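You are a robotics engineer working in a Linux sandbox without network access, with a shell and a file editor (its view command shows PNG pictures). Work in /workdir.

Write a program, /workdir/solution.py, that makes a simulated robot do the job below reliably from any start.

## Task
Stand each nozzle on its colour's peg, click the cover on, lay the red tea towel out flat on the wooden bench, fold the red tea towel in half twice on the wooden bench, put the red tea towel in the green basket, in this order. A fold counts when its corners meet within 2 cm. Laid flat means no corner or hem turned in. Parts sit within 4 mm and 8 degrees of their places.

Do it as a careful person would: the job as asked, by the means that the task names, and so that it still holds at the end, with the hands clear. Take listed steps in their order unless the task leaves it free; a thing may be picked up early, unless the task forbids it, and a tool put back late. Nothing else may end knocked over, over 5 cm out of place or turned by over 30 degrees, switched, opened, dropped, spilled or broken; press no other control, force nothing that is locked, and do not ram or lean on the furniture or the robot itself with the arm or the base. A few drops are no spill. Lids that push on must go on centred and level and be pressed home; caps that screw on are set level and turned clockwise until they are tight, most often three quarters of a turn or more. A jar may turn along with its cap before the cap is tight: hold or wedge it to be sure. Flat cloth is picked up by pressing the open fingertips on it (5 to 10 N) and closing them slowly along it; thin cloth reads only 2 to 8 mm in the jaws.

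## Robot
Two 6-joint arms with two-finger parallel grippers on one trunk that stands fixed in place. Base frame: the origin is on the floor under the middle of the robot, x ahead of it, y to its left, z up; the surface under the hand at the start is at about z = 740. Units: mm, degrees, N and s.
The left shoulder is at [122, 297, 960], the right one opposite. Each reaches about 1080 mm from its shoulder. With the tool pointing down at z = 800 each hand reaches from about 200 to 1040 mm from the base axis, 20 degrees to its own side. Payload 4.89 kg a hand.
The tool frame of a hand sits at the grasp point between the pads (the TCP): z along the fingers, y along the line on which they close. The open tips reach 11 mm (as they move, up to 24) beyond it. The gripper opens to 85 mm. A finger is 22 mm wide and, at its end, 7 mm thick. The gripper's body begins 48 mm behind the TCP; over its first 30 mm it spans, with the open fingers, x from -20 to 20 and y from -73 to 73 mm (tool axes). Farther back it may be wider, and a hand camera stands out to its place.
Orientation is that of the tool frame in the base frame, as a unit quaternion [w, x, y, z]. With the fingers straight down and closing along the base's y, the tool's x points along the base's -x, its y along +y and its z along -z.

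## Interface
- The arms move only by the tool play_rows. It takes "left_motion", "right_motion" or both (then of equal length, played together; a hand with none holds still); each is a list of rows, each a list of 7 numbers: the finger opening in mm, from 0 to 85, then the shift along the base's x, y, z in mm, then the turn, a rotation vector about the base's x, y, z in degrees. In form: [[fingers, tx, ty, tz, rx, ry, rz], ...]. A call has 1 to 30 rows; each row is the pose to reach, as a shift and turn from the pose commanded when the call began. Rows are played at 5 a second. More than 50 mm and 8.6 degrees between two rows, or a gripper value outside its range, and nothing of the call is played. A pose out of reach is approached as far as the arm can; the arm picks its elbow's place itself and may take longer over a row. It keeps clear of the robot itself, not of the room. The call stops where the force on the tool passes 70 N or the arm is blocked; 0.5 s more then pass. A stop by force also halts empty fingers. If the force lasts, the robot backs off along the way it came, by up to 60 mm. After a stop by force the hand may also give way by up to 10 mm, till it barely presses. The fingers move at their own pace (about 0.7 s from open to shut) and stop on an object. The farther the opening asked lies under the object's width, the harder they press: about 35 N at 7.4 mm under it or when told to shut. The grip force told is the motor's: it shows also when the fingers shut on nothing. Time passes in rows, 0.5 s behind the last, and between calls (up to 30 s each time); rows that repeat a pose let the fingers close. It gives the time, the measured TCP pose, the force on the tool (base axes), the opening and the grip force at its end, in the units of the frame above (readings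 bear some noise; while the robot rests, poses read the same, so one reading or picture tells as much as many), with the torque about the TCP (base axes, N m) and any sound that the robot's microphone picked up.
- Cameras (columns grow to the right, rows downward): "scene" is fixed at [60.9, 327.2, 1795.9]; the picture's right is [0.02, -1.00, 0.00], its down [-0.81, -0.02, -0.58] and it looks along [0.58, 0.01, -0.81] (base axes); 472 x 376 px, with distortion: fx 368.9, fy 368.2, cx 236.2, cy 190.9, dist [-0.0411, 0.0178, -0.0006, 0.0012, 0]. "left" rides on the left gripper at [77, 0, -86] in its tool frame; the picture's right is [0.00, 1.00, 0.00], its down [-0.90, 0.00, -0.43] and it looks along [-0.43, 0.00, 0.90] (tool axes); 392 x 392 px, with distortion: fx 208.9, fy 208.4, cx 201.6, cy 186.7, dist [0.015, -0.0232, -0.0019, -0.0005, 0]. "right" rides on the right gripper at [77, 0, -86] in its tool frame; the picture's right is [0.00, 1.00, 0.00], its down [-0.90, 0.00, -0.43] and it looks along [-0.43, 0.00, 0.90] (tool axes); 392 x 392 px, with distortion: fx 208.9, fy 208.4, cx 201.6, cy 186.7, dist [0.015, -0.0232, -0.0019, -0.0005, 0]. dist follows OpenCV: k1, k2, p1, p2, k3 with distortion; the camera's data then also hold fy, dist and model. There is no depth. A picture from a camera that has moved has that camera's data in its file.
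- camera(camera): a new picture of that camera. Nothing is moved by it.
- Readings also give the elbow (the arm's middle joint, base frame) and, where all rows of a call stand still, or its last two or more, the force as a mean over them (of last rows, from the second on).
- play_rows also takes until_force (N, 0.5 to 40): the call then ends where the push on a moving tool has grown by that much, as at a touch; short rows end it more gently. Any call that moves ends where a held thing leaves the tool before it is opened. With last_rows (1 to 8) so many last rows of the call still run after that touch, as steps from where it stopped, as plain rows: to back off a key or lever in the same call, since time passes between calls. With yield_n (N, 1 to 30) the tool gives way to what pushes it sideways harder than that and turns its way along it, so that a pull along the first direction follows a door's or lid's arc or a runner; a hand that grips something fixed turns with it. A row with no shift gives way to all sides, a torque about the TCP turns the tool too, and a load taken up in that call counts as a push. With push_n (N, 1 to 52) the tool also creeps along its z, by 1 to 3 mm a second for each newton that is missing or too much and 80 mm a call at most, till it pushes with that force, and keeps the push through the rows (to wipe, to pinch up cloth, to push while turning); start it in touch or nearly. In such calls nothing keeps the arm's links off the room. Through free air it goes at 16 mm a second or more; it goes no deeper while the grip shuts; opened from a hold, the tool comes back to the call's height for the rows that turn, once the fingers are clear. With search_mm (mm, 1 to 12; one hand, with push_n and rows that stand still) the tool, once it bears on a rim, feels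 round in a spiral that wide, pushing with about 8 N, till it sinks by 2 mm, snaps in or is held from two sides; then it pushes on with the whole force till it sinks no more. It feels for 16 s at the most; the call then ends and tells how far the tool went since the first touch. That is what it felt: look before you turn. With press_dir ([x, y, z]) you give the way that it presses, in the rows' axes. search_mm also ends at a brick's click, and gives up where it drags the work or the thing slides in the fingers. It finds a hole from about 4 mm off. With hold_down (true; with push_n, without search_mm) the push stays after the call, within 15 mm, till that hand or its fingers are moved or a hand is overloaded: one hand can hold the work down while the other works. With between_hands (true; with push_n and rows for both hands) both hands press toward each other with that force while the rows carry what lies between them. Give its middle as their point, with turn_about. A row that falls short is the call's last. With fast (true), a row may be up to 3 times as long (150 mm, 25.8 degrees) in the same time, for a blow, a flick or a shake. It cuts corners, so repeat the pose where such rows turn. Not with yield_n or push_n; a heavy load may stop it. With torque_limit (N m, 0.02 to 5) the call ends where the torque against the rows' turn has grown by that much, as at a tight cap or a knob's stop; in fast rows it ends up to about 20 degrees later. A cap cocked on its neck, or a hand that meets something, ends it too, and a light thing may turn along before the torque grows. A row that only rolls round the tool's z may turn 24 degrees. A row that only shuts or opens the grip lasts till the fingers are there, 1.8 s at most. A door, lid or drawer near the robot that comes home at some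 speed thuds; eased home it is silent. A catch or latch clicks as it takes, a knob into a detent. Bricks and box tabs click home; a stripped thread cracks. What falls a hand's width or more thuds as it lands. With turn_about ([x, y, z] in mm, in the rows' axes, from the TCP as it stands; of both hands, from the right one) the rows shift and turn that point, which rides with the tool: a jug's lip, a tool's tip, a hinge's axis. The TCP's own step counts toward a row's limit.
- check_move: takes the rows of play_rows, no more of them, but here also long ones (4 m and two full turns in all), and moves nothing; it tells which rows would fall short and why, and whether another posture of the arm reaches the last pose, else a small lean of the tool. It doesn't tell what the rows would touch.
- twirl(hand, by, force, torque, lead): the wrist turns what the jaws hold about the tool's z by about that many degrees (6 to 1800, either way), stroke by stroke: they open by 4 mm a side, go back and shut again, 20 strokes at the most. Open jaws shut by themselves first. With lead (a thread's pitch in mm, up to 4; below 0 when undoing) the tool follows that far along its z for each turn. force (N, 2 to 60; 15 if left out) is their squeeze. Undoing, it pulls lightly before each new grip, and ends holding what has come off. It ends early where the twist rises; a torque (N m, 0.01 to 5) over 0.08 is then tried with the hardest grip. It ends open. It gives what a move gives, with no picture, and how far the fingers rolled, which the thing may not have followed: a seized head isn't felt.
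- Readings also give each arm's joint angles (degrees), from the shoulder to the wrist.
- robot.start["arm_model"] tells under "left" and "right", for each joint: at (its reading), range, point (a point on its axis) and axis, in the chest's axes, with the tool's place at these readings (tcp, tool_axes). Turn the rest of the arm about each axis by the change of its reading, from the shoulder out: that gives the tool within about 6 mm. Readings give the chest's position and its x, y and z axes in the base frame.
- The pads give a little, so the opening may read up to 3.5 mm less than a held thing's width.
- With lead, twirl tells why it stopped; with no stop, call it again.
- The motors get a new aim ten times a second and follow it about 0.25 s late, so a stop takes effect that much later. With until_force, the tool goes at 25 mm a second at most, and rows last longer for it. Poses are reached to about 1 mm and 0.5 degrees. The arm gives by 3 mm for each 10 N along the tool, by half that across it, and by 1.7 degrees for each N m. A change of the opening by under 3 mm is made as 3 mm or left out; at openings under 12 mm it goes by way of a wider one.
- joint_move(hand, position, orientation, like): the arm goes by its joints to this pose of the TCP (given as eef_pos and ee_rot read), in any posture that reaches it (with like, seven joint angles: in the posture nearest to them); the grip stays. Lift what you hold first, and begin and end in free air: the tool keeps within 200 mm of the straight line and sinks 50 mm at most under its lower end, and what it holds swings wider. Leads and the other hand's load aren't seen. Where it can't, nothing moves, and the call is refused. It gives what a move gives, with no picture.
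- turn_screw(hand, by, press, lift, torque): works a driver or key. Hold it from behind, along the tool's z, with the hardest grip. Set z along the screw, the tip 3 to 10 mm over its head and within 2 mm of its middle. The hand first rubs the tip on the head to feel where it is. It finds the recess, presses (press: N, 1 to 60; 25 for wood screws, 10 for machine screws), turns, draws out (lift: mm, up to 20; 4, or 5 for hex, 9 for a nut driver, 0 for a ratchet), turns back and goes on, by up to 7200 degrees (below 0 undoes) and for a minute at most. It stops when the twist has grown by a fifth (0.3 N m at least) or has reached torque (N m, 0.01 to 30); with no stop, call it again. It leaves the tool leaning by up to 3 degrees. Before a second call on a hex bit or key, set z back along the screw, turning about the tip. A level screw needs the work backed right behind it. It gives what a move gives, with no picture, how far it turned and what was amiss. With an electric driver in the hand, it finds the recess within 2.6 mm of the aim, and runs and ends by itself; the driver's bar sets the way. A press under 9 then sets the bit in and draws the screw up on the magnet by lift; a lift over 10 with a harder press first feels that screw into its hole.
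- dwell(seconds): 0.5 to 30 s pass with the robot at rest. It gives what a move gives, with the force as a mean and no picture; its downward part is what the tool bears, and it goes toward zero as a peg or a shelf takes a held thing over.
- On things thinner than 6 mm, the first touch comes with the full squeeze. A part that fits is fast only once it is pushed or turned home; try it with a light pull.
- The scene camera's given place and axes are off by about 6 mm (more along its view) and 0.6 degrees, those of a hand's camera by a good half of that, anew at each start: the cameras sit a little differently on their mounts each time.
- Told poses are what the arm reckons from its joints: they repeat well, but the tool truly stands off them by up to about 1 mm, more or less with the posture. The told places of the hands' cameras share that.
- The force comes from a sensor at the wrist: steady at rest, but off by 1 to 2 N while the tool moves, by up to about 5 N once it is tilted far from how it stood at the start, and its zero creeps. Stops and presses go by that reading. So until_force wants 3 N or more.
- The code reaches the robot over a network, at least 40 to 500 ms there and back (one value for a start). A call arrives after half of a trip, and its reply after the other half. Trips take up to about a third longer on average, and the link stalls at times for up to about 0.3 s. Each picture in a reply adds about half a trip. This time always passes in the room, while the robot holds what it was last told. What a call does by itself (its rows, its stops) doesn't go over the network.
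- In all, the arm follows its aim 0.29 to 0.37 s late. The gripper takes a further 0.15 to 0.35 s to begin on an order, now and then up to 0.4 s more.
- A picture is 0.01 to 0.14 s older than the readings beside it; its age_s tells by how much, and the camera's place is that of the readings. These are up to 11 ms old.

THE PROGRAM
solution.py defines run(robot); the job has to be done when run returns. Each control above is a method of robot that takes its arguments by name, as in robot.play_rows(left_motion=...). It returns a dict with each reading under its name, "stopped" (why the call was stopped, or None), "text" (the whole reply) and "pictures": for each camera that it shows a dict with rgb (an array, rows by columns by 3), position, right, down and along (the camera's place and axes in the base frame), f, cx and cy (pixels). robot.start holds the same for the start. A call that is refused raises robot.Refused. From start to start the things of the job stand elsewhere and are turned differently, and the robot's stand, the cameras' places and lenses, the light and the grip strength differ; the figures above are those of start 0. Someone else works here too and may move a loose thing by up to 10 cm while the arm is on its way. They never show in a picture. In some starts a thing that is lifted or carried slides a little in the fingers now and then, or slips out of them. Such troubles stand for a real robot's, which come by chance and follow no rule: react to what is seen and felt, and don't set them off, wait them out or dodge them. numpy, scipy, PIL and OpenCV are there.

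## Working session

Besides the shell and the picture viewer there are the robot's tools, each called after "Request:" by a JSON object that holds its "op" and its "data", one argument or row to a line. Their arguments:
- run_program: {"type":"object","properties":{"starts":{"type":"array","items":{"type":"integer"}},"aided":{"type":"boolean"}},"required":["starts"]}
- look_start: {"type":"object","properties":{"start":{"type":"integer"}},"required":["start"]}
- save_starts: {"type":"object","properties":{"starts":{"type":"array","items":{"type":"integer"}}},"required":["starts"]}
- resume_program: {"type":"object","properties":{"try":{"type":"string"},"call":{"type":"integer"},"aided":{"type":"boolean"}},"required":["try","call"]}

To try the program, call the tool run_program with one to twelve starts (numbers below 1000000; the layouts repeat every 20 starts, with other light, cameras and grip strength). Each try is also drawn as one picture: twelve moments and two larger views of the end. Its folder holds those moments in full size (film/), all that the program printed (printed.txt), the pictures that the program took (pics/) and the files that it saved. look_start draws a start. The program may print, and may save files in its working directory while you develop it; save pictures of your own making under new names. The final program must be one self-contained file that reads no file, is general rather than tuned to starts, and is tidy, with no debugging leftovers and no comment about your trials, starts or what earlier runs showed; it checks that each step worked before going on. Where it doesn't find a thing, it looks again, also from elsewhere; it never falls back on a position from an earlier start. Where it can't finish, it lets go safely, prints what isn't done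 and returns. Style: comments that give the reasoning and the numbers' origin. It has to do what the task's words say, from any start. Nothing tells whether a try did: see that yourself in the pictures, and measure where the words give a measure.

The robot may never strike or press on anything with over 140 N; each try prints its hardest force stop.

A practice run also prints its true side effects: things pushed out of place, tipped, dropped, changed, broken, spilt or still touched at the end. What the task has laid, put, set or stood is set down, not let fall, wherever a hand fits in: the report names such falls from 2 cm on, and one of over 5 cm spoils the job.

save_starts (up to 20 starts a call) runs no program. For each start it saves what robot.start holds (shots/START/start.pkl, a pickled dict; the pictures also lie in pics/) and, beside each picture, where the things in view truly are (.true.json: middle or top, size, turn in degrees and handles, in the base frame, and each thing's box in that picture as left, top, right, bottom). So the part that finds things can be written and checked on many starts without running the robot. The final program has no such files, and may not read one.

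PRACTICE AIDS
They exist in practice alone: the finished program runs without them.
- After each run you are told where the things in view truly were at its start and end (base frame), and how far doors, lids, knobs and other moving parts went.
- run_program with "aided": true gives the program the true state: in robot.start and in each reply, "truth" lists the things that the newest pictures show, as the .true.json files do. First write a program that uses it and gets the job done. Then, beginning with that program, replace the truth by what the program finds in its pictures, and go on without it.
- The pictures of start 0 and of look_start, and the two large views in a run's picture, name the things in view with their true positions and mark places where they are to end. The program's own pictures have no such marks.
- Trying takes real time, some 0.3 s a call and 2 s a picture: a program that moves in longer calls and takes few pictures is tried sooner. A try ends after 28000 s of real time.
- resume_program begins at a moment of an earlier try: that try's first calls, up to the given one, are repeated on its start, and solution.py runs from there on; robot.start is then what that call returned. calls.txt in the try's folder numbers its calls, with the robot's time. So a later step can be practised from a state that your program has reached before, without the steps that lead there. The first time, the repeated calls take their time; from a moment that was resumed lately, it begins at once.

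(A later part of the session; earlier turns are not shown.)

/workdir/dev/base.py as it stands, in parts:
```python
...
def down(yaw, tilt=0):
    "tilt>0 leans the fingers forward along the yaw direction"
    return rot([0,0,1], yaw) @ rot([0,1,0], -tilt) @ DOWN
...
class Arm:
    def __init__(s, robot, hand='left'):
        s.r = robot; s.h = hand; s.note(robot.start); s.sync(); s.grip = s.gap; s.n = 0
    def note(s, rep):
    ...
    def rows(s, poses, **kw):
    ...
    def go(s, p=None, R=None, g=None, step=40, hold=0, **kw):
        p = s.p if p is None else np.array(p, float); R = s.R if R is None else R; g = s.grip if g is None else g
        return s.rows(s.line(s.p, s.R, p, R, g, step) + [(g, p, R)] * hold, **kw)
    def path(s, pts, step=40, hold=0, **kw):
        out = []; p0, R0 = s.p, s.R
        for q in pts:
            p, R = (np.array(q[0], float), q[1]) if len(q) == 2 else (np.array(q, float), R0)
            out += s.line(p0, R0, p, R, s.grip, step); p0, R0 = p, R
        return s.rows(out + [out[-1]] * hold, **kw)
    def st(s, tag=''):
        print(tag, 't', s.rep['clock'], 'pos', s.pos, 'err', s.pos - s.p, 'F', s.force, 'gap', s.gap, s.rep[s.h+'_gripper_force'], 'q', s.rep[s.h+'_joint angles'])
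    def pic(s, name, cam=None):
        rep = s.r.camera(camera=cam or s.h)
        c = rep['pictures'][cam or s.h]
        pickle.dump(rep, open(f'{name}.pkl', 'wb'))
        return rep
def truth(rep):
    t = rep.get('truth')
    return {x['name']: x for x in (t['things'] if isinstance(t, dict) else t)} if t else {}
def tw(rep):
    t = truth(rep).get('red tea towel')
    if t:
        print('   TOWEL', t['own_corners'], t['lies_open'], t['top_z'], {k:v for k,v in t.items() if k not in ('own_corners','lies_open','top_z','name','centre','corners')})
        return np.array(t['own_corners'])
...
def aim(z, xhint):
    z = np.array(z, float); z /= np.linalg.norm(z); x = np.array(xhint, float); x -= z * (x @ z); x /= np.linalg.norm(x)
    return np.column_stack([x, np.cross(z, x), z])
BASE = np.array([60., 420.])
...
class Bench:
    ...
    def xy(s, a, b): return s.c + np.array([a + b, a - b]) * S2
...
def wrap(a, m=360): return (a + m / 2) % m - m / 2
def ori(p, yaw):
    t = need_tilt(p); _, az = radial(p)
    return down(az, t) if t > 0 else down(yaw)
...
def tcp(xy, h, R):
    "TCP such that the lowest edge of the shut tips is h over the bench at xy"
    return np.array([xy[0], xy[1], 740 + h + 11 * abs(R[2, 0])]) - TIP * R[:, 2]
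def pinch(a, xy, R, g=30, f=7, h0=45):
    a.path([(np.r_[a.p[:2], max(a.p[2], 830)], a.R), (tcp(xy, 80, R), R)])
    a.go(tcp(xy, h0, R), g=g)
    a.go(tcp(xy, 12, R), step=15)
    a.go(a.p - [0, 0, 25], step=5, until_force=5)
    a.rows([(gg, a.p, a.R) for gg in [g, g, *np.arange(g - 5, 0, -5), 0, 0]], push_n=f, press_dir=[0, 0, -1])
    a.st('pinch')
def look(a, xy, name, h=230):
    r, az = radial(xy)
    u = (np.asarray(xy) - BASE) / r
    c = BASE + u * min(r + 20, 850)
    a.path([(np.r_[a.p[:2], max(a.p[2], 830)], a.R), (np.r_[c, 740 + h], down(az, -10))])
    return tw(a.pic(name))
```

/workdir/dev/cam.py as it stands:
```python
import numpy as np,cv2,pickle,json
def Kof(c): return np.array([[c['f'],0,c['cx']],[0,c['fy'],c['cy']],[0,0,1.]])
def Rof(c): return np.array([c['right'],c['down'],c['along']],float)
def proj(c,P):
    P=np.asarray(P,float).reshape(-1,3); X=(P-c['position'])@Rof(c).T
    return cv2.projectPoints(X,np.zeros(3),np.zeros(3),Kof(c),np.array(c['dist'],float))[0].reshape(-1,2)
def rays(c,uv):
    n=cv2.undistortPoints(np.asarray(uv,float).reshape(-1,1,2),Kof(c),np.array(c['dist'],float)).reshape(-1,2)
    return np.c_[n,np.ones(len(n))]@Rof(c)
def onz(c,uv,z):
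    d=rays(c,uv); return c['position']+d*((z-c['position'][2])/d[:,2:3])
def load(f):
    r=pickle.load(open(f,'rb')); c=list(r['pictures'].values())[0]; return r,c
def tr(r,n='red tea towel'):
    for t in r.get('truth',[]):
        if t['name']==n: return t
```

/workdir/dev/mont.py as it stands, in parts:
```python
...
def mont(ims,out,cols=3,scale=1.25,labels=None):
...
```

```bash
cd /workdir; sed -i 's/s.sync(); s.grip = s.gap;/s.sync(); s.grip = min(85, s.gap);/' dev/base.py; grep -E "^[0-9]|pinch|TOWEL" runs/006_start15/printed.txt | head -14; cat > dev/show.py <<'EOF'
import sys; sys.path.insert(0,'/workdir/dev')
from cam import *; from mont import mont
import os
out,cols,scale=sys.argv[1],int(sys.argv[2]),float(sys.argv[3]); ims=[];L=[]
for f in sys.argv[4:]:
    r,c=load(f); im=cv2.resize(c['rgb'][:,:,::-1],None,fx=scale,fy=scale,interpolation=cv2.INTER_CUBIC)
    t=tr(r)
    if t:
      for i,u in enumerate(proj(c,t['own_corners'])):
        if np.abs(u).max()>5000: continue
        u=((u+.5)*scale).astype(int); cv2.circle(im,tuple(u),2,(255,0,0),-1); cv2.putText(im,str(i),tuple(u+6),0,0.5,(255,0,0),1)
    ims.append(im); L.append(os.path.basename(f)[:-4]+(' %.2f'%t['lies_open'] if t else ''))
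mont(ims,out,cols,1,L)
EOF
python3 dev/show.py tmp/a.png 4 1.2 runs/006_start15/top*.pkl
```

```text
   TOWEL [[838.0, 461.0, 741.0], [822.0, 387.0, 741.0], [622.0, 502.0, 741.0], [749.0, 606.0, 741.0]] 0.26 800.0 {}
pinch t 16.6 pos [751.2 591.  767. ] err [0. 0. 0.] F [0.9 0.9 6.4] gap 5.1 4.0 q [-24.8, 44.7, 0.0, 85.6, 130.6, 89.9, -110.6]
   TOWEL [[838.0, 461.0, 741.0], [822.0, 387.0, 741.0], [618.0, 506.0, 741.0], [687.0, 636.0, 741.0]] 0.31 800.0 {}
0 3 [[58.0, -132.0], [-6.0, -91.0], [-66.0, -319.0], [75.0, -362.0]] [231.1  75.7 236.2 147.2] 26.7 51.54725432395935
pinch t 38.1 pos [632.7 505.  768.4] err [0. 0. 0.] F [-0.9  0.9  7.3] gap 2.7 32.2 q [-21.9, 31.9, 0.0, 110.4, 142.0, 89.8, -26.0]
   TOWEL [[839.0, 460.0, 741.0], [824.0, 390.0, 741.0], [528.0, 486.0, 743.0], [623.0, 604.0, 741.0]] 0.41 796.0 {}
1 2 [[58.0, -130.0], [-2.0, -91.0], [-144.0, -368.0], [7.0, -385.0]] [259.6  71.6 311.2 151.5] 47.4 93.90007400512695
pinch t 61.0 pos [812.2 398.9 768.7] err [0. 0. 0.] F [-1.   0.1  6.4] gap 2.0 31.6 q [-8.6, 49.0, 0.0, 76.6, 125.9, 90.1, -46.6]
   TOWEL [[848.0, 242.0, 746.0], [822.0, 173.0, 741.0], [565.0, 441.0, 757.0], [775.0, 494.0, 741.0]] 0.51 788.0 {}
2 1 [[-90.0, 30.0], [-157.0, 61.0], [-149.0, -310.0], [37.0, -199.0]] [262.4  73.9 371.7 217.2] 71.5 144.78453254699707
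pinch t 82.8 pos [837.2 252.3 766.6] err [0. 0. 0.] F [-2.1  0.4  7.6] gap 2.3 31.9 q [2.4, 54.6, 0.0, 65.6, 119.8, 89.7, -42.7]
   TOWEL [[1077.0, 259.0, 741.0], [933.0, 205.0, 741.0], [613.0, 405.0, 761.0], [808.0, 513.0, 741.0]] 0.72 773.0 {}
3 0 [[84.0, 180.0], [-56.0, 117.0], [-141.0, -251.0], [74.0, -190.0]] [370.  153.8 377.9 223.8] 92.6 175.76448822021484
pinch t 107.8 pos [627.5 401.8 765.8] err [0. 0. 0.] F [0.7 1.5 7.2] gap 5.5 3.9 q [-11.8, 31.1, 0.0, 112.9, 144.4, 90.0, -25.1]
```

View /workdir/tmp/a.png

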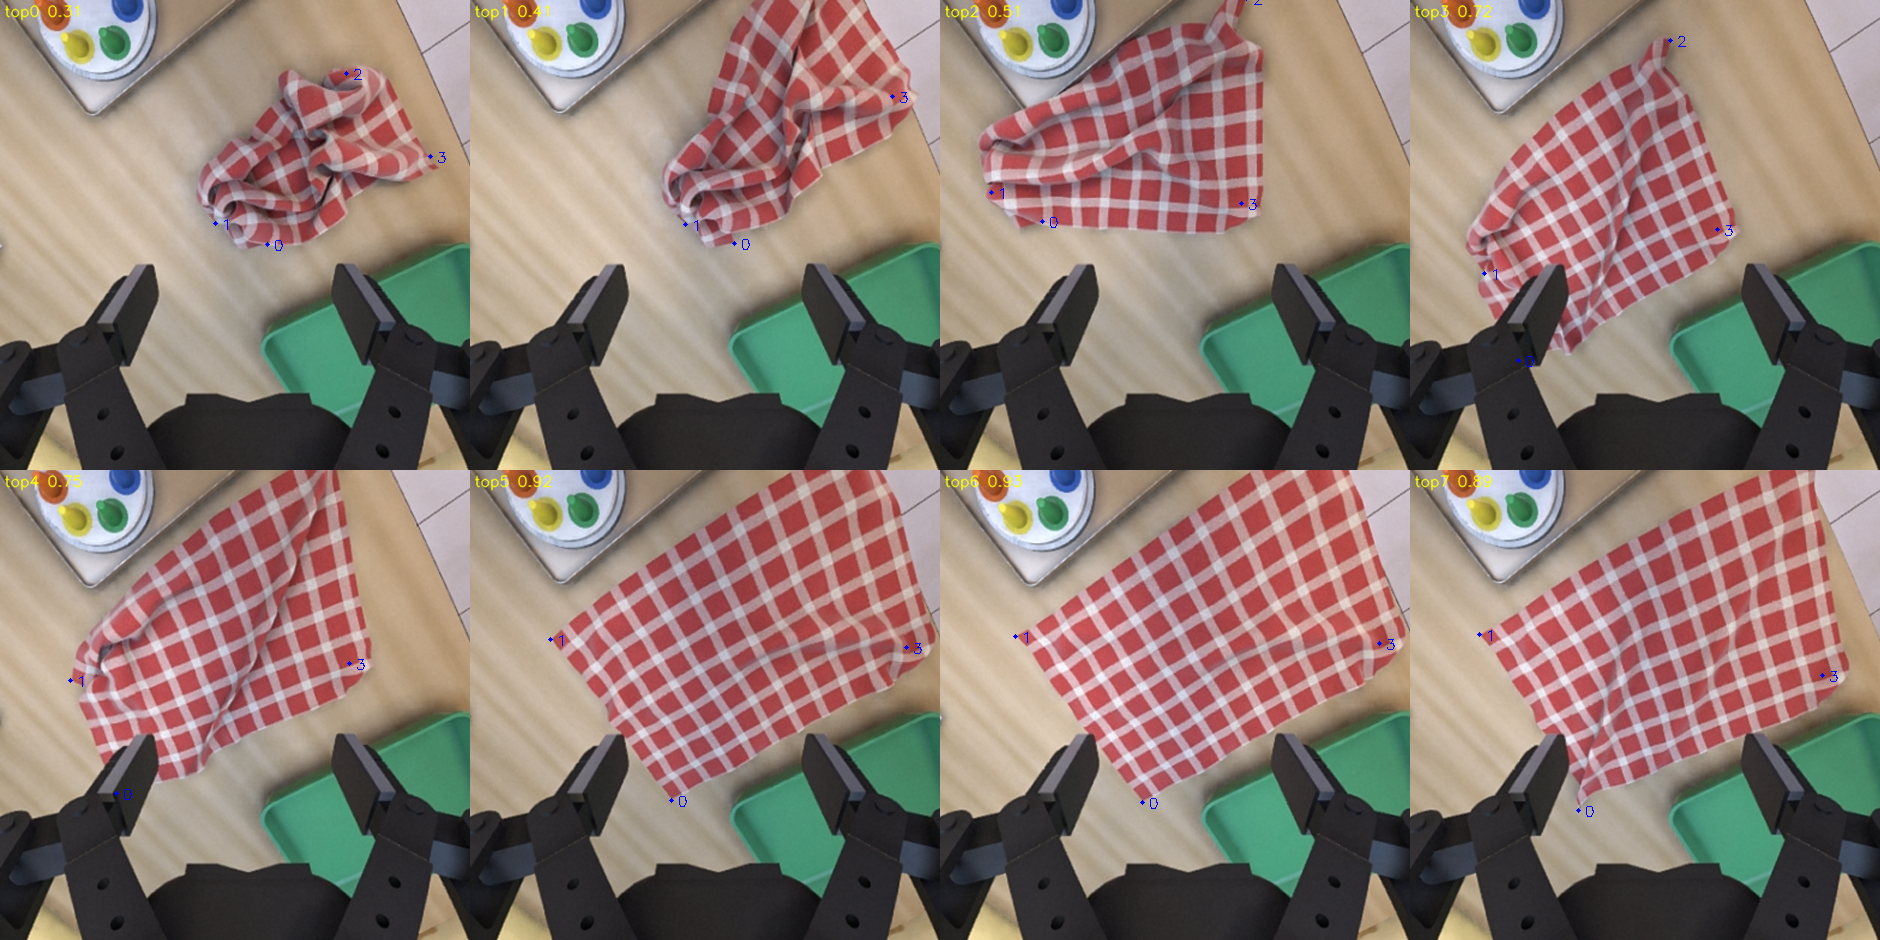

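```bash
cd /workdir; cat > dev/layouts.py <<'EOF'
import json,numpy as np,cv2,sys
sys.path.insert(0,'dev'); from mont import mont
S2=.5**.5
def T(s):
    t={}
    for c in ['scene','left','right']:
        for x in json.load(open(f'/workdir/shots/{s}/pics/000_{c}.true.json'))['things']: t[x['name']]=x
    return t
def rect(x):
    c=np.array((x.get('top') or x['centre'])[:2]); y=np.radians(x['yaw']); u=np.array([np.cos(y),np.sin(y)]); v=np.array([-u[1],u[0]])
    return np.array([c+i*u*x['size'][0]/2+j*v*x['size'][1]/2 for i,j in [(1,1),(1,-1),(-1,-1),(-1,1)]])
if __name__=='__main__':
  ims=[]
  for s in range(20):
    t=T(s); c=np.array(t['wooden bench']['top'][:2])
    ab=lambda p:np.stack([(p-c)[...,0]+(p-c)[...,1],(p-c)[...,0]-(p-c)[...,1]],-1)*S2
    px=lambda p:((ab(np.array(p,float))*[-1,-1]+[620,420])*0.36).astype(np.int32)
    im=np.full((310,450,3),255,np.uint8)
    for n,col in [('wooden bench',(0,0,0)),('nozzle tray',(128,128,128)),('towel basket',(0,160,0)),('nozzle leaflet',(255,0,0))]:
        if n in t: cv2.polylines(im,[px(rect(t[n]))],True,col,1)
    for r,col in [(900,(0,0,255)),(1000,(0,160,255)),(1060,(0,220,255))]: cv2.circle(im,tuple(px([60,420]).tolist()),int(r*.36),col,1)
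    cv2.circle(im,tuple(px([60,-420]).tolist()),int(1060*.36),(255,0,255),1)
    cv2.polylines(im,[px([c+np.array([a+b,a-b])*S2 for a,b in [(-180,-385),(115,-385),(115,50),(-180,50)]])],True,(0,0,150),2)
    if 'towel basket' in t:
        k=ab(rect(t['towel basket'])); print(s,'basket',ab(np.array(t['towel basket']['top'][:2])).round(),t['towel basket']['yaw'],'min a',k[:,0].min().round(),'at b',k[k[:,0].argmin(),1].round(),'dist',np.hypot(*(np.array(t['towel basket']['top'][:2])-[60,420])).round(),'base',ab(np.array([60,420])).round())
    ims.append(im)
  mont(ims,'tmp/a.png',4,1,None)
EOF
python3 dev/layouts.py
```

```text
0 basket [ 308. -182.] -162.0 min a 152.0 at b -105.0 dist 953.0 base [-521. -653.]
1 basket [ 321. -181.] -147.0 min a 190.0 at b -67.0 dist 1017.0 base [-520. -752.]
2 basket [ 247. -211.] -145.0 min a 120.0 at b -93.0 dist 932.0 base [-621. -553.]
3 basket [ 368. -168.] -139.0 min a 255.0 at b -36.0 dist 1013.0 base [-521. -653.]
4 basket [ 366. -186.] -127.0 min a 243.0 at b -309.0 dist 1002.0 base [-521. -653.]
5 basket [ 274. -183.] -133.0 min a 165.0 at b -318.0 dist 937.0 base [-471. -752.]
6 basket [ 277. -209.] -139.0 min a 164.0 at b -78.0 dist 913.0 base [-521. -653.]
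7 basket [ 356. -170.] -125.0 min a 230.0 at b -289.0 dist 1002.0 base [-521. -653.]
8 basket [ 288. -217.] -127.0 min a 165.0 at b -340.0 dist 919.0 base [-521. -653.]
9 basket [ 330. -193.] -111.0 min a 179.0 at b -278.0 dist 968.0 base [-521. -653.]
10 basket [ 345. -171.] -152.0 min a 205.0 at b -69.0 dist 991.0 base [-521. -653.]
11 basket [ 245. -184.] -111.0 min a 93.0 at b -269.0 dist 1009.0 base [-621. -703.]
12 basket [ 319. -168.] -123.0 min a 188.0 at b -282.0 dist 970.0 base [-521. -653.]
13 basket [ 311. -197.] -139.0 min a 198.0 at b -65.0 dist 1017.0 base [-621. -602.]
15 basket [ 282. -185.] -140.0 min a 166.0 at b -55.0 dist 930.0 base [-521. -653.]
16 basket [ 263. -195.] -119.0 min a 125.0 at b -300.0 dist 995.0 base [-620. -653.]
17 basket [ 309. -217.] -133.0 min a 200.0 at b -352.0 dist 937.0 base [-521. -653.]
18 basket [ 306. -187.] -159.0 min a 155.0 at b -103.0 dist 949.0 base [-521. -653.]
19 basket [ 231. -217.] -129.0 min a 113.0 at b -344.0 dist 923.0 base [-520. -752.]
```

View /workdir/tmp/a.png

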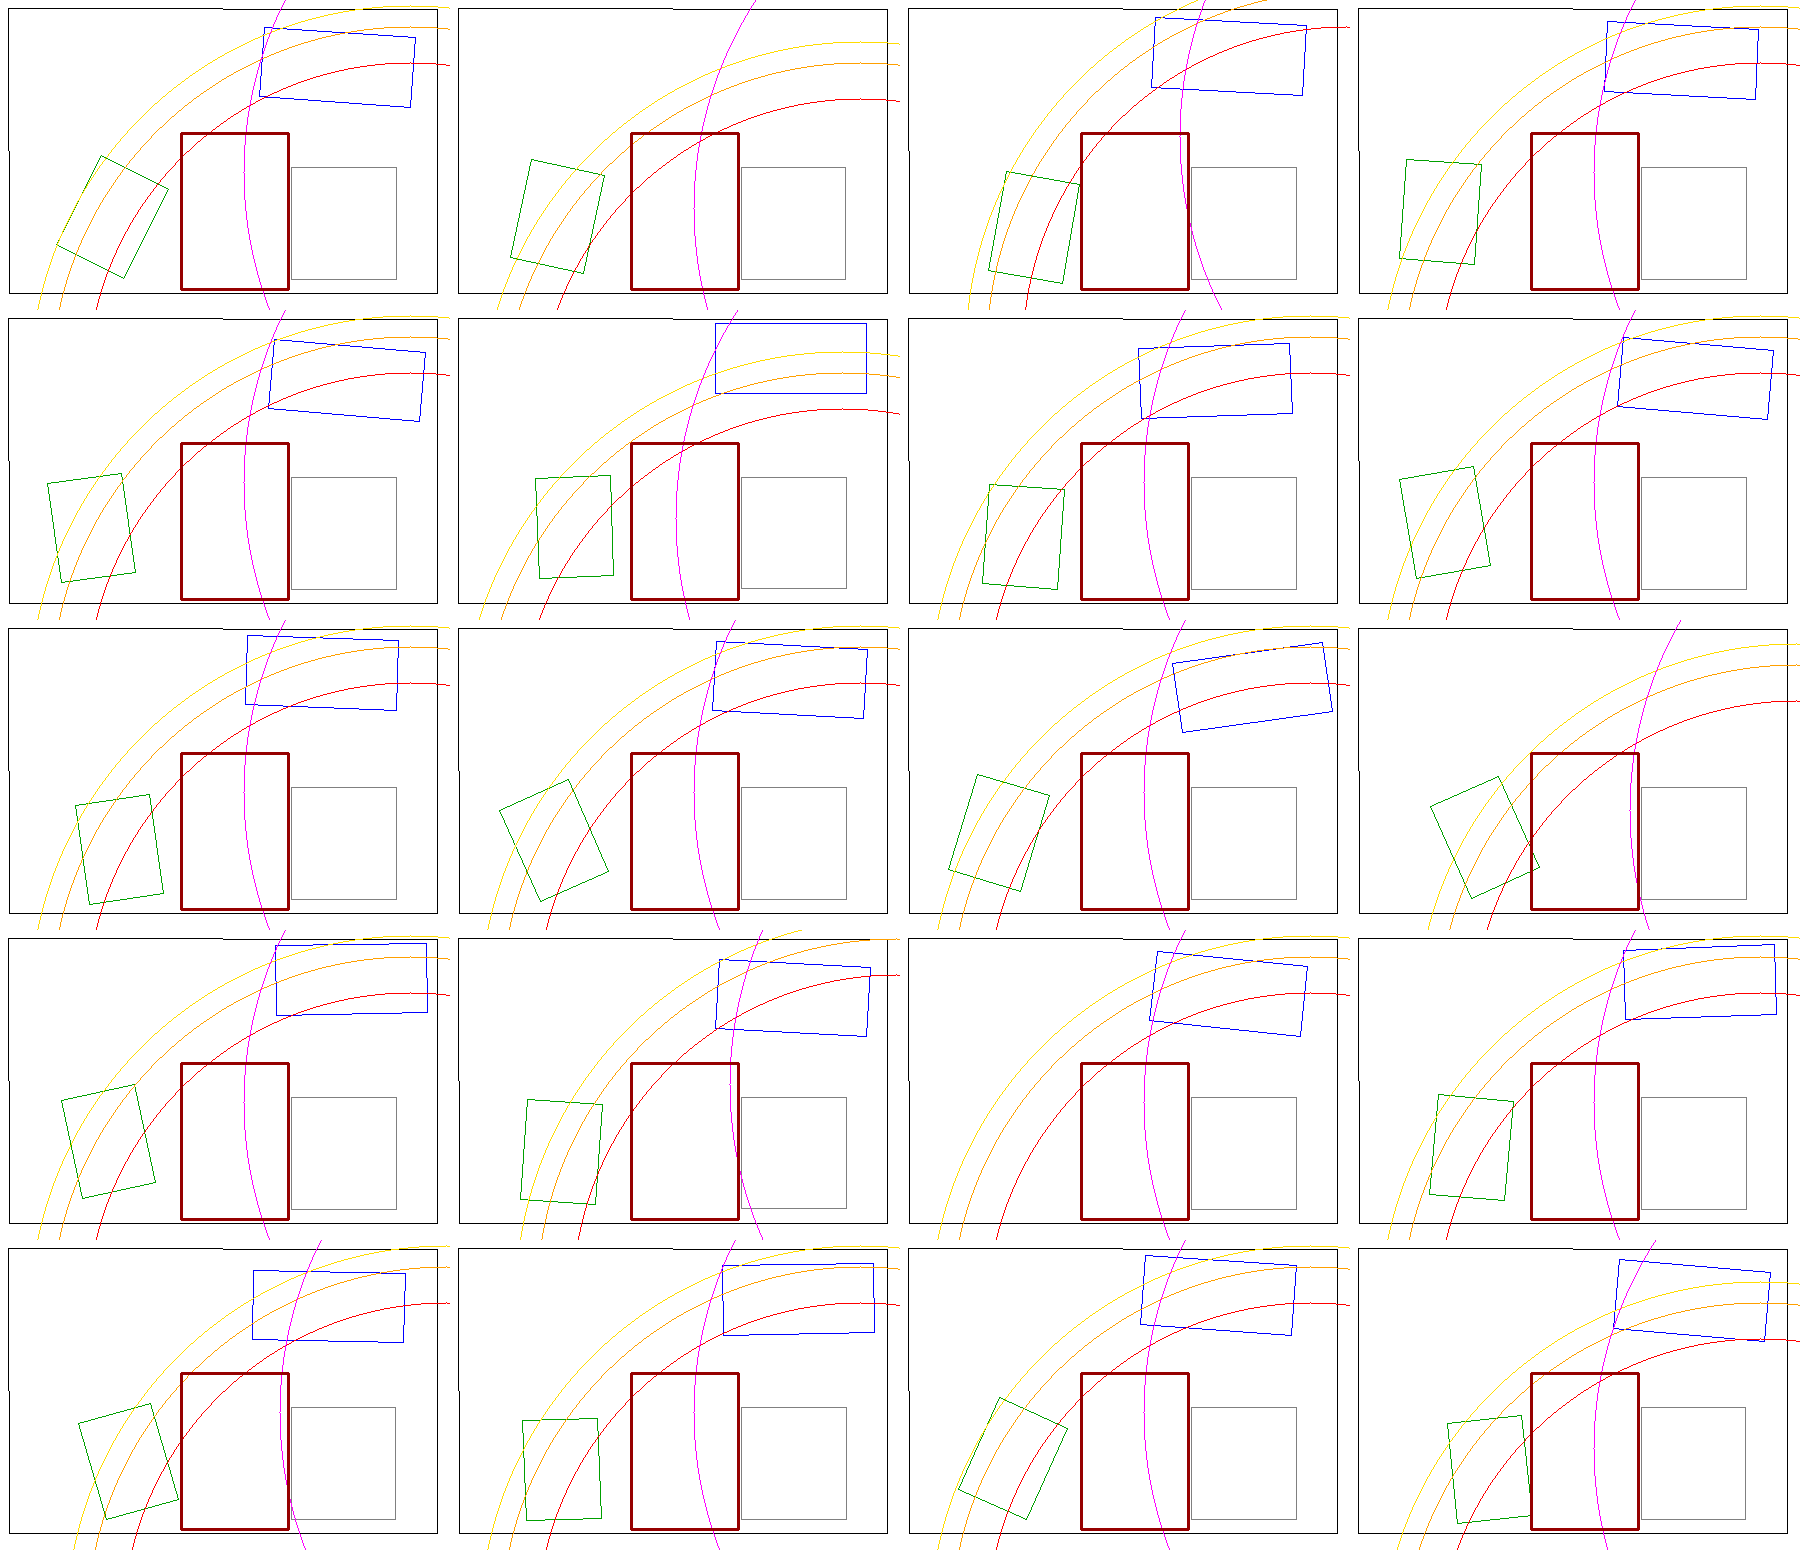

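```bash
cd /workdir; grep -n camera runs/006_start15/calls.txt; python3 - <<'EOF'
import re
s=open('dev/base.py').read()
s=s.replace("""    a.rows([(gg, a.p, a.R) for gg in [g, g, *np.arange(g - 5, 0, -5), 0, 0]], push_n=f, press_dir=[0, 0, -1])
""","""    a.rows([(gg, a.p, a.R) for gg in [g, g, *np.arange(g - 5, 0, -5), 0, 0, 0, 0]], push_n=f, press_dir=[0, 0, -1])
""")
s=s.replace("""    c = BASE + u * min(r + 20, 850)
    a.path([(np.r_[a.p[:2], max(a.p[2], 830)], a.R), (np.r_[c, 740 + h], down(az, -10))])""","""    c = BASE + u * min(r + 20, 850)
    a.path([(np.r_[a.p[:2], max(a.p[2], 830)], a.R), (np.r_[c, 740 + h], down(az, -10))])""").replace("h=230","h=290")
s+='''
def watch(b, B):
    "put the right hand where its camera sees the towel from the side"
    p = np.r_[B.xy(-330, 20), 960]; t = np.r_[B.xy(-30, -170), 900]
    b.go(np.r_[b.p[:2], 1080]); b.go(np.r_[p[:2], 1080], aim(t - p, [0, 0, 1])); b.go(p); b.st('right')
def unit(v): v = np.array(v, float); return v / np.linalg.norm(v)
def ang(u): return np.degrees(np.arctan2(u[1], u[0]))
def report(B, c):
    print('   AB', B.ab(c).round().tolist(), 'z', c[:, 2], 'sides', np.linalg.norm(c - np.roll(c, -1, 0), axis=1))
'''
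open('dev/base.py','w').write(s)
EOF
cat > dev/e5.py <<'EOF'
def run(robot):
    a = Arm(robot); b = Arm(robot,'right'); c = tw(a.pic('t0')); B = Bench(robot.start if truth(robot.start).get('wooden bench') else a.pic('t0')); t0=time.time()
    watch(b,B); b.pic('r0')
    cen = c[:,:2].mean(0); u = unit(cen-c[3,:2])
    p = c[3,:2]+60*u
    R = ori(p, wrap(ang(u)+90,180))
    pinch(a,p,R,g=25); b.pic('r1')
    a.go(tcp(p,50,R),step=15); report(B,tw(b.pic('r2')))
    a.go(tcp(p+20*u,100,R),step=15); report(B,tw(b.pic('r3')))
    a.path([tcp(p-20*u,80,R),tcp(p,5,R)],step=15); report(B,tw(b.pic('r4')))
    a.go(g=30,hold=2); a.go(a.p+[0,0,60],g=85); b.pic('r5')
    c=look(a,B.xy(-20,-150),'t1'); report(B,c)
EOF
cat dev/base.py dev/e5.py > solution.py
```

```text
10:10 26.9 s camera
20:20 47.6 s camera
30:30 71.7 s camera
40:40 92.8 s camera
50:50 117.9 s camera
60:60 139.6 s camera
70:70 161.4 s camera
80:80 181.2 s camera
```

Request:
{"op": "resume_program", "data": {
  "try": "006_start15",
  "call": 69,
  "aided": true
}}

```text
start 15: the program ran to its end; ended at 193 s after 22 calls; force stops 0; side effects: none; picture: runs/007_start15/film.png
truly, at the start (base frame, mm): red piping nozzle middle [477.0, 197.0, 766.0], turned -135.0 degrees; orange piping nozzle middle [368.0, 222.0, 766.0], turned -135.0 degrees; yellow piping nozzle middle [544.0, 130.0, 766.0], turned -135.0 degrees; green piping nozzle middle [410.0, 264.0, 766.0], turned -135.0 degrees; blue piping nozzle middle [502.0, 88.0, 766.0], turned -135.0 degrees; purple piping nozzle middle [435.0, 155.0, 766.0], turned -135.0 degrees; case cover middle [504.0, 334.0, 784.0], turned -135.0 degrees; red tea towel middle [741.0, 460.0, 759.0], its own corners [[838.0, 461.0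, 741.0], [822.0, 387.0, 741.0], [622.0, 502.0, 741.0], [749.0, 606.0, 741.0]], 26% lying open; wooden bench top [890.0, 327.0, 740.0], turned -135.0 degrees; towel basket top [959.0, 657.0, 744.0], turned -140.0 degrees; nozzle case middle [614.0, 224.0, 765.0], turned -135.0 degrees; nozzle tray middle [511.0, 231.0, 746.0], turned -135.0 degrees; nozzle leaflet middle [835.0, -117.0, 873.0], turned -133.0 degrees
truly, at the end (base frame, mm): red piping nozzle middle [477.0, 197.0, 766.0], turned -135.0 degrees; orange piping nozzle middle [368.0, 222.0, 766.0], turned -135.0 degrees; yellow piping nozzle middle [544.0, 130.0, 766.0], turned -135.0 degrees; green piping nozzle middle [410.0, 264.0, 766.0], turned -135.0 degrees; blue piping nozzle middle [502.0, 88.0, 766.0], turned -135.0 degrees; purple piping nozzle middle [435.0, 155.0, 766.0], turned -135.0 degrees; case cover middle [504.0, 334.0, 784.0], turned -135.0 degrees; red tea towel middle [739.0, 486.0, 743.0], its own corners [[985.0, 422.0, 741.0], [762.0, 236.0, 741.0], [526.0, 556.0, 693.0], [704.0, 610.0, 741.0]], 83% lying open; wooden bench top [890.0, 327.0, 740.0], turned -135.0 degrees; towel basket top [959.0, 657.0, 744.0], turned -140.0 degrees; nozzle case middle [614.0, 224.0, 765.0], turned -135.0 degrees; nozzle leaflet middle [835.0, -117.0, 873.0], turned -133.0 degrees; nozzle tray middle [511.0, 231.0, 746.0], turned -135.0 degrees; green basket middle [959.0, 657.0, 760.0], turned -140.0 degrees
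   TOWEL [[997.0, 394.0, 741.0], [780.0, 202.0, 741.0], [499.0, 526.0, 743.0], [707.0, 656.0, 741.0]] 0.93 762.0 {}
right t 168.4 pos [670.7  79.8 959.7] err [-0.1  0.3 -0.3] F [ 4.   2.9 -2. ] gap 85.0 0.0 q [13.0, 52.0, 0.0, 91.5, 212.6, 27.3, 161.2]
STOP stopped in row 4 (left hand): the force on the tool changed by as much as was asked; the commanded pose now lies on the row's line, as far along as the tool got
pinch t 179.2 pos [718.7 597.1 765.6] err [0. 0. 0.] F [0.  1.  6.2] gap 1.6 19.2 q [-26.4, 41.8, 0.0, 91.6, 133.5, 90.0, -15.9]
   TOWEL [[995.0, 400.0, 741.0], [776.0, 210.0, 741.0], [502.0, 540.0, 727.0], [699.0, 632.0, 741.0]] 0.89 797.0 {}
   AB [[126.0, 23.0], [-163.0, 2.0], [-124.0, -425.0], [81.0, -351.0]] z [741. 741. 727. 741.] sides [289.9 429.2 217.9 376.1]
   TOWEL [[994.0, 406.0, 741.0], [773.0, 213.0, 741.0], [522.0, 562.0, 730.0], [717.0, 569.0, 751.0]] 0.79 847.0 {}
   AB [[129.0, 18.0], [-163.0, -2.0], [-94.0, -426.0], [49.0, -293.0]] z [741. 741. 730. 751.] sides [293.4 430.  196.3 321.6]
   TOWEL [[984.0, 423.0, 741.0], [762.0, 235.0, 741.0], [527.0, 560.0, 695.0], [706.0, 597.0, 740.0]] 0.81 772.0 {}
   AB [[134.0, -1.0], [-156.0, -25.0], [-92.0, -421.0], [61.0, -321.0]] z [741. 741. 695. 740.] sides [290.9 403.7 188.2 328. ]
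   TOWEL [[985.0, 422.0, 741.0], [762.0, 236.0, 741.0], [526.0, 556.0, 693.0], [704.0, 610.0, 741.0]] 0.83 777.0 {}
   AB [[134.0, 0.0], [-155.0, -26.0], [-95.0, -419.0], [69.0, -332.0]] z [741. 741. 693. 741.] sides [290.4 400.5 192.1 338.1]
```

```bash
cd /workdir; d=$(ls -d runs/* | tail -1); python3 dev/show.py tmp/a.png 4 1.2 $(ls -tr $d/*.pkl)
```

```text
(no output)
```

View /workdir/tmp/a.png

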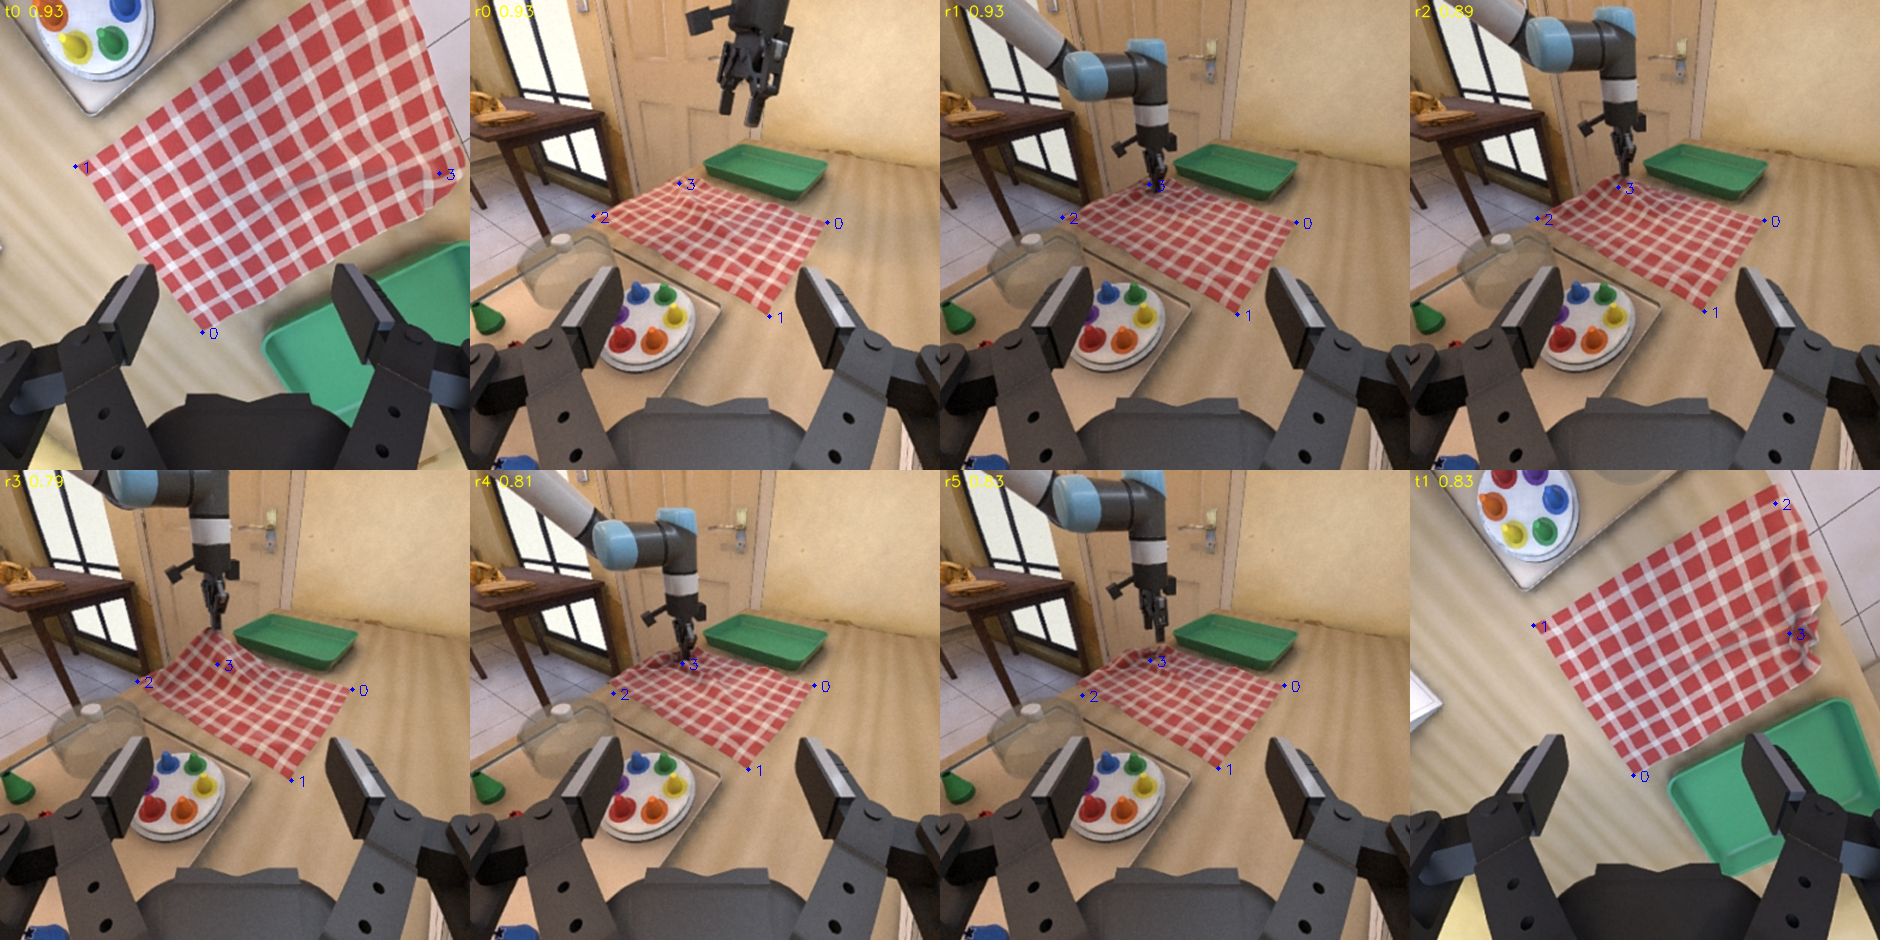

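```bash
cd /workdir; cat >> dev/base.py <<'EOF'
def release(a, g=30):
    a.go(g=g, hold=2); a.go(a.p + [0, 0, 60], g=85)
def drag(a, p, q, yaw, h=15, g=30, step=25):
    R = ori(p, yaw); pinch(a, p, R, g=g); R2 = ori(q, yaw)
    a.path([(tcp(p, h, R), R), (tcp(q, h, R2), R2), (tcp(q, 3, R2), R2)], step=step)
    release(a, g)
EOF
cat > dev/e5.py <<'EOF'
def run(robot):
    a = Arm(robot); b = Arm(robot,'right'); r=a.pic('t0'); c = tw(r); B = Bench(r); t0=time.time()
    watch(b,B)
    cen = c[:,:2].mean(0); u = unit(cen-c[3,:2])
    p = c[3,:2]+60*u
    R = ori(p, wrap(ang(u)+90,180))
    pinch(a,p,R,g=25)
    a.go(tcp(p,125,R),step=25); report(B,tw(b.pic('r3')))
    a.path([tcp(p+60*u,70,R)],step=15); report(B,tw(b.pic('r4')))
    a.path([tcp(p+130*u,5,R)],step=15); report(B,tw(b.pic('r5')))
    release(a)
    c=look(a,B.xy(-20,-150),'t1'); report(B,c)
    drag(a,c[3,:2]+20*u,B.xy(120,-370),wrap(ang(u)+90,180))
    c=look(a,B.xy(-20,-150),'t2'); report(B,c)
    u=unit(c[3,:2]-c[1,:2])
    drag(a,c[1,:2]+20*u,c[1,:2]+20*u+(B.xy(-165,55)-c[1,:2]),wrap(ang(u)+90,180))
    c=look(a,B.xy(-20,-150),'t3'); report(B,c)
EOF
cat dev/base.py dev/e5.py > solution.py; cat > dev/last.sh <<'EOF'
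cd /workdir; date; d=$(ls -d runs/* | tail -1); python3 dev/show.py tmp/a.png ${1:-4} ${2:-1.2} $(ls -tr $d/*.pkl)
EOF
```

```text
(no output)
```

Request:
{"op": "resume_program", "data": {
  "try": "006_start15",
  "call": 69,
  "aided": true
}}

```text
start 15: the program ran to its end; ended at 233 s after 39 calls; force stops 0; side effects: none; picture: runs/008_start15/film.png
truly, at the start (base frame, mm): red piping nozzle middle [477.0, 197.0, 766.0], turned -135.0 degrees; orange piping nozzle middle [368.0, 222.0, 766.0], turned -135.0 degrees; yellow piping nozzle middle [544.0, 130.0, 766.0], turned -135.0 degrees; green piping nozzle middle [410.0, 264.0, 766.0], turned -135.0 degrees; blue piping nozzle middle [502.0, 88.0, 766.0], turned -135.0 degrees; purple piping nozzle middle [435.0, 155.0, 766.0], turned -135.0 degrees; case cover middle [504.0, 334.0, 784.0], turned -135.0 degrees; red tea towel middle [741.0, 460.0, 759.0], its own corners [[838.0, 461.0, 741.0], [822.0, 387.0, 741.0], [622.0, 502.0, 741.0], [749.0, 606.0, 741.0]], 26% lying open; wooden bench top [890.0, 327.0, 740.0], turned -135.0 degrees; towel basket top [959.0, 657.0, 744.0], turned -140.0 degrees; nozzle case middle [614.0, 224.0, 765.0], turned -135.0 degrees; nozzle tray middle [511.0, 231.0, 746.0], turned -135.0 degrees; nozzle leaflet middle [835.0, -117.0, 873.0], turned -133.0 degrees
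truly, at the end (base frame, mm): red piping nozzle middle [477.0, 197.0, 766.0], turned -135.0 degrees; orange piping nozzle middle [368.0, 222.0, 766.0], turned -135.0 degrees; yellow piping nozzle middle [544.0, 130.0, 766.0], turned -135.0 degrees; green piping nozzle middle [410.0, 264.0, 766.0], turned -135.0 degrees; blue piping nozzle middle [502.0, 88.0, 766.0], turned -135.0 degrees; purple piping nozzle middle [435.0, 155.0, 766.0], turned -135.0 degrees; case cover middle [504.0, 334.0, 784.0], turned -135.0 degrees; red tea towel middle [757.0, 386.0, 746.0], its own corners [[993.0, 405.0, 741.0], [820.0, 168.0, 741.0], [548.0, 481.0, 745.0], [719.0, 490.0, 749.0]], 68% lying open; wooden bench top [890.0, 327.0, 740.0], turned -135.0 degrees; towel basket top [959.0, 657.0, 744.0], turned -140.0 degrees; nozzle case middle [614.0, 224.0, 765.0], turned -135.0 degrees; nozzle leaflet middle [835.0, -117.0, 873.0], turned -133.0 degrees; nozzle tray middle [511.0, 231.0, 746.0], turned -135.0 degrees; green basket middle [959.0, 657.0, 760.0], turned -140.0 degrees
2.0 {}
right t 168.4 pos [670.7  79.8 959.7] err [-0.1  0.3 -0.3] F [ 4.   2.9 -2. ] gap 85.0 0.0 q [13.0, 52.0, 0.0, 91.5, 212.6, 27.3, 161.2]
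STOP stopped in row 4 (left hand): the force on the tool changed by as much as was asked; the commanded pose now lies on the row's line, as far along as the tool got
pinch t 179.5 pos [718.8 597.2 765.8] err [0. 0. 0.] F [-2.1 -0.4  6.9] gap 1.6 32.0 q [-26.4, 41.9, 0.0, 91.4, 133.3, 90.0, -15.9]
   TOWEL [[977.0, 438.0, 741.0], [756.0, 244.0, 741.0], [563.0, 602.0, 706.0], [680.0, 612.0, 778.0]] 0.73 873.0 {}
   AB [[140.0, -17.0], [-153.0, -36.0], [-37.0, -426.0], [53.0, -350.0]] z [741. 741. 706. 778.] sides [294.1 408.2 137.7 346.2]
   TOWEL [[977.0, 438.0, 741.0], [756.0, 244.0, 741.0], [556.0, 605.0, 709.0], [704.0, 588.0, 741.0]] 0.71 819.0 {}
   AB [[140.0, -17.0], [-153.0, -36.0], [-40.0, -433.0], [53.0, -316.0]] z [741. 741. 709. 741.] sides [294.1 413.9 152.4 311.5]
   TOWEL [[977.0, 438.0, 741.0], [756.0, 244.0, 741.0], [583.0, 612.0, 739.0], [731.0, 555.0, 773.0]] 0.64 773.0 {}
   AB [[140.0, -17.0], [-153.0, -36.0], [-16.0, -419.0], [49.0, -274.0]] z [741. 741. 739. 773.] sides [294.1 406.6 162.2 274.3]
   TOWEL [[977.0, 438.0, 741.0], [755.0, 244.0, 741.0], [572.0, 614.0, 738.0], [729.0, 572.0, 763.0]] 0.66 779.0 {}
   AB [[140.0, -17.0], [-154.0, -37.0], [-22.0, -428.0], [59.0, -287.0]] z [741. 741. 738. 763.] sides [294.8 412.8 164.4 282.7]
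STOP stopped in row 3 (left hand): the force on the tool changed by as much as was asked; the commanded pose now lies on the row's line, as far along as the tool got
pinch t 203.8 pos [733.1 551.6 768.9] err [0. 0. 0.] F [-0.3 -2.1  8.3] gap 0.0 25.9 q [-22.4, 41.9, 0.0, 90.8, 132.8, 89.9, -11.9]
   TOWEL [[977.0, 439.0, 741.0], [753.0, 248.0, 741.0], [563.0, 615.0, 736.0], [726.0, 586.0, 750.0]] 0.67 784.0 {}
   AB [[141.0, -18.0], [-153.0, -41.0], [-28.0, -435.0], [67.0, -299.0]] z [741. 741. 736. 750.] sides [294.4 413.3 166.2 291. ]
STOP stopped in row 4 (left hand): the force on the tool changed by as much as was asked; the commanded pose now lies on the row's line, as far along as the tool got
pinch t 224.2 pos [751.  268.8 765.9] err [0. 0. 0.] F [0.1 1.6 6.6] gap 2.0 32.0 q [1.5, 44.5, 0.0, 86.1, 130.4, 90.1, 6.2]
   TOWEL [[993.0, 405.0, 741.0], [820.0, 168.0, 741.0], [548.0, 481.0, 745.0], [719.0, 490.0, 749.0]] 0.68 785.0 {}
   AB [[128.0, 18.0], [-162.0, 63.0], [-133.0, -351.0], [-6.0, -236.0]] z [741. 741. 745. 749.] sides [293.4 414.7 171.3 287. ]
```

```bash
cd /workdir; sh dev/last.sh
```

```text
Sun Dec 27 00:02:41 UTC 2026
```

View /workdir/tmp/a.png

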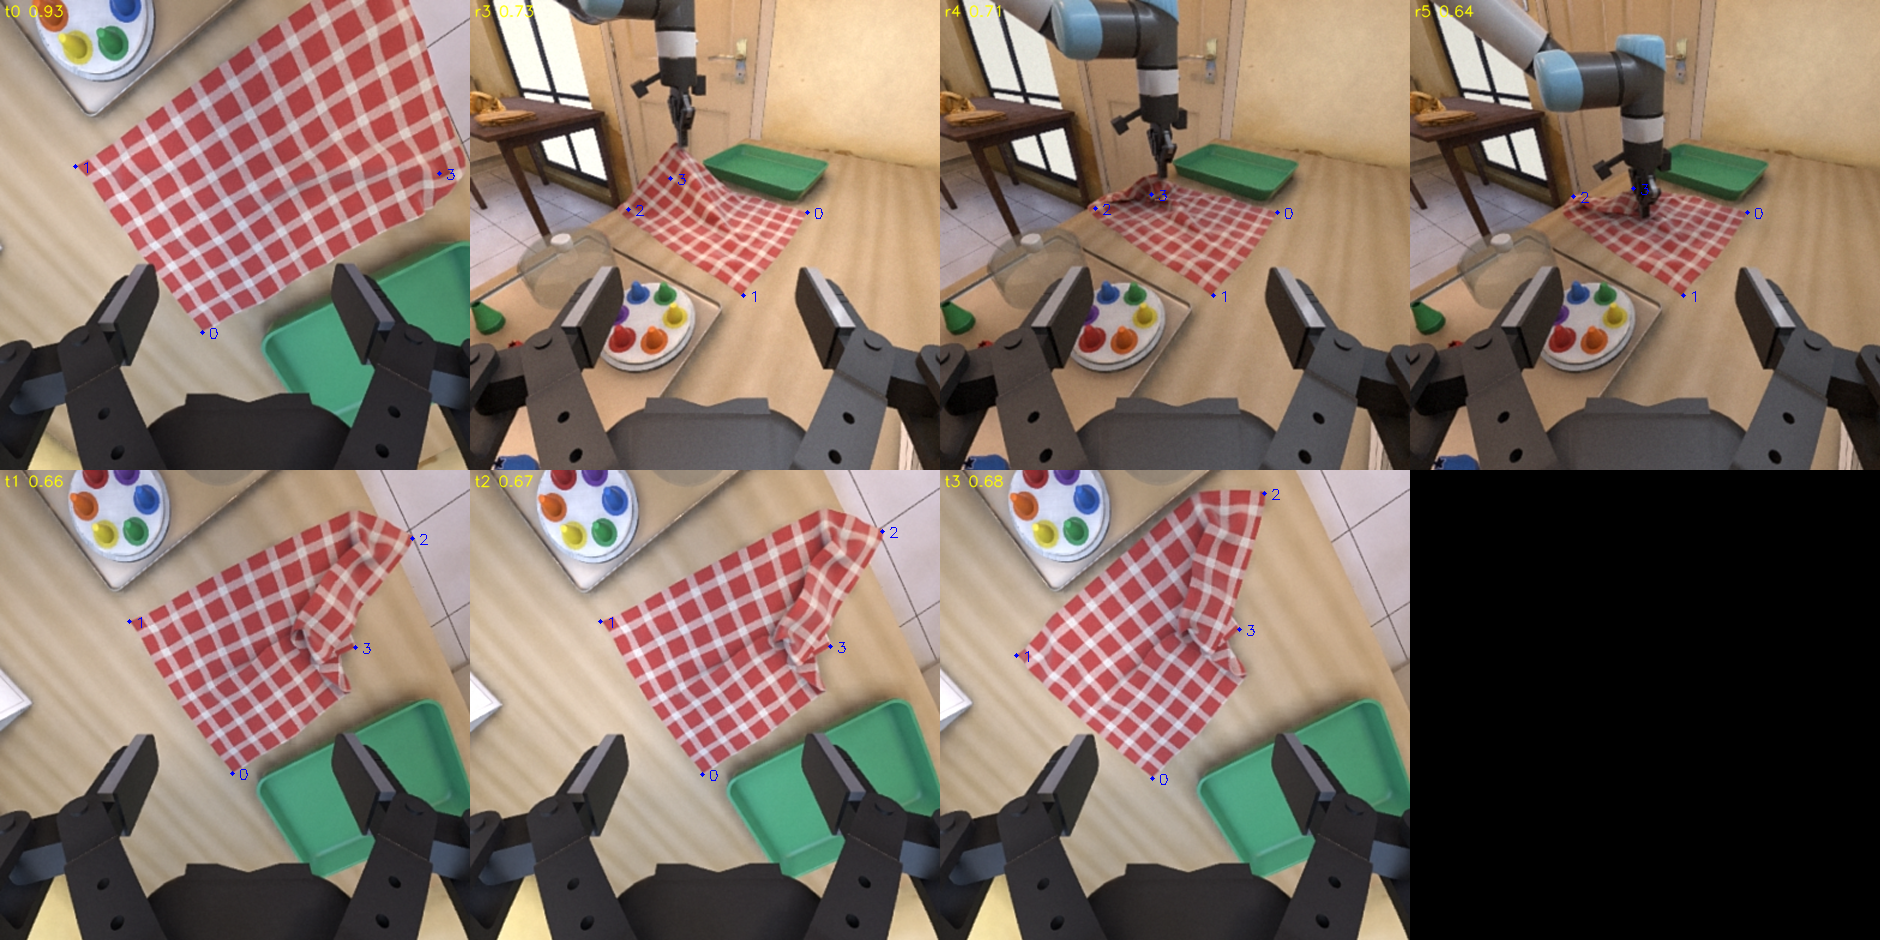

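```bash
cd /workdir; cat > dev/e6.py <<'EOF'
def run(robot):
    a = Arm(robot); b = Arm(robot,'right'); r=a.pic('t0'); c = tw(r); B = Bench(r); t0=time.time()
    watch(b,B)
    m = (c[0,:2]+c[1,:2])/2; e = unit(c[0,:2]-c[1,:2]); u = unit(c[2,:2]-c[1,:2])
    p = m+8*u
    R = down(wrap(ang(u)+90,180)); print('yaw',wrap(ang(u)+90,180))
    pinch(a,p,R,g=30); b.pic('r1'); a.pic('l1')
    for k,(s,h) in enumerate([(50,70),(130,130),(230,150),(330,90),(400,35),(418,10)]):
        a.go(tcp(p+s*u,h,R),step=20); report(B,tw(b.pic(f'r{k+2}')))
    a.pic('l2')
    release(a); b.pic('r9')
    c=look(a,B.xy(-20,-200),'t1'); report(B,c)
EOF
cat dev/base.py dev/e6.py > solution.py
```

```text
(no output)
```

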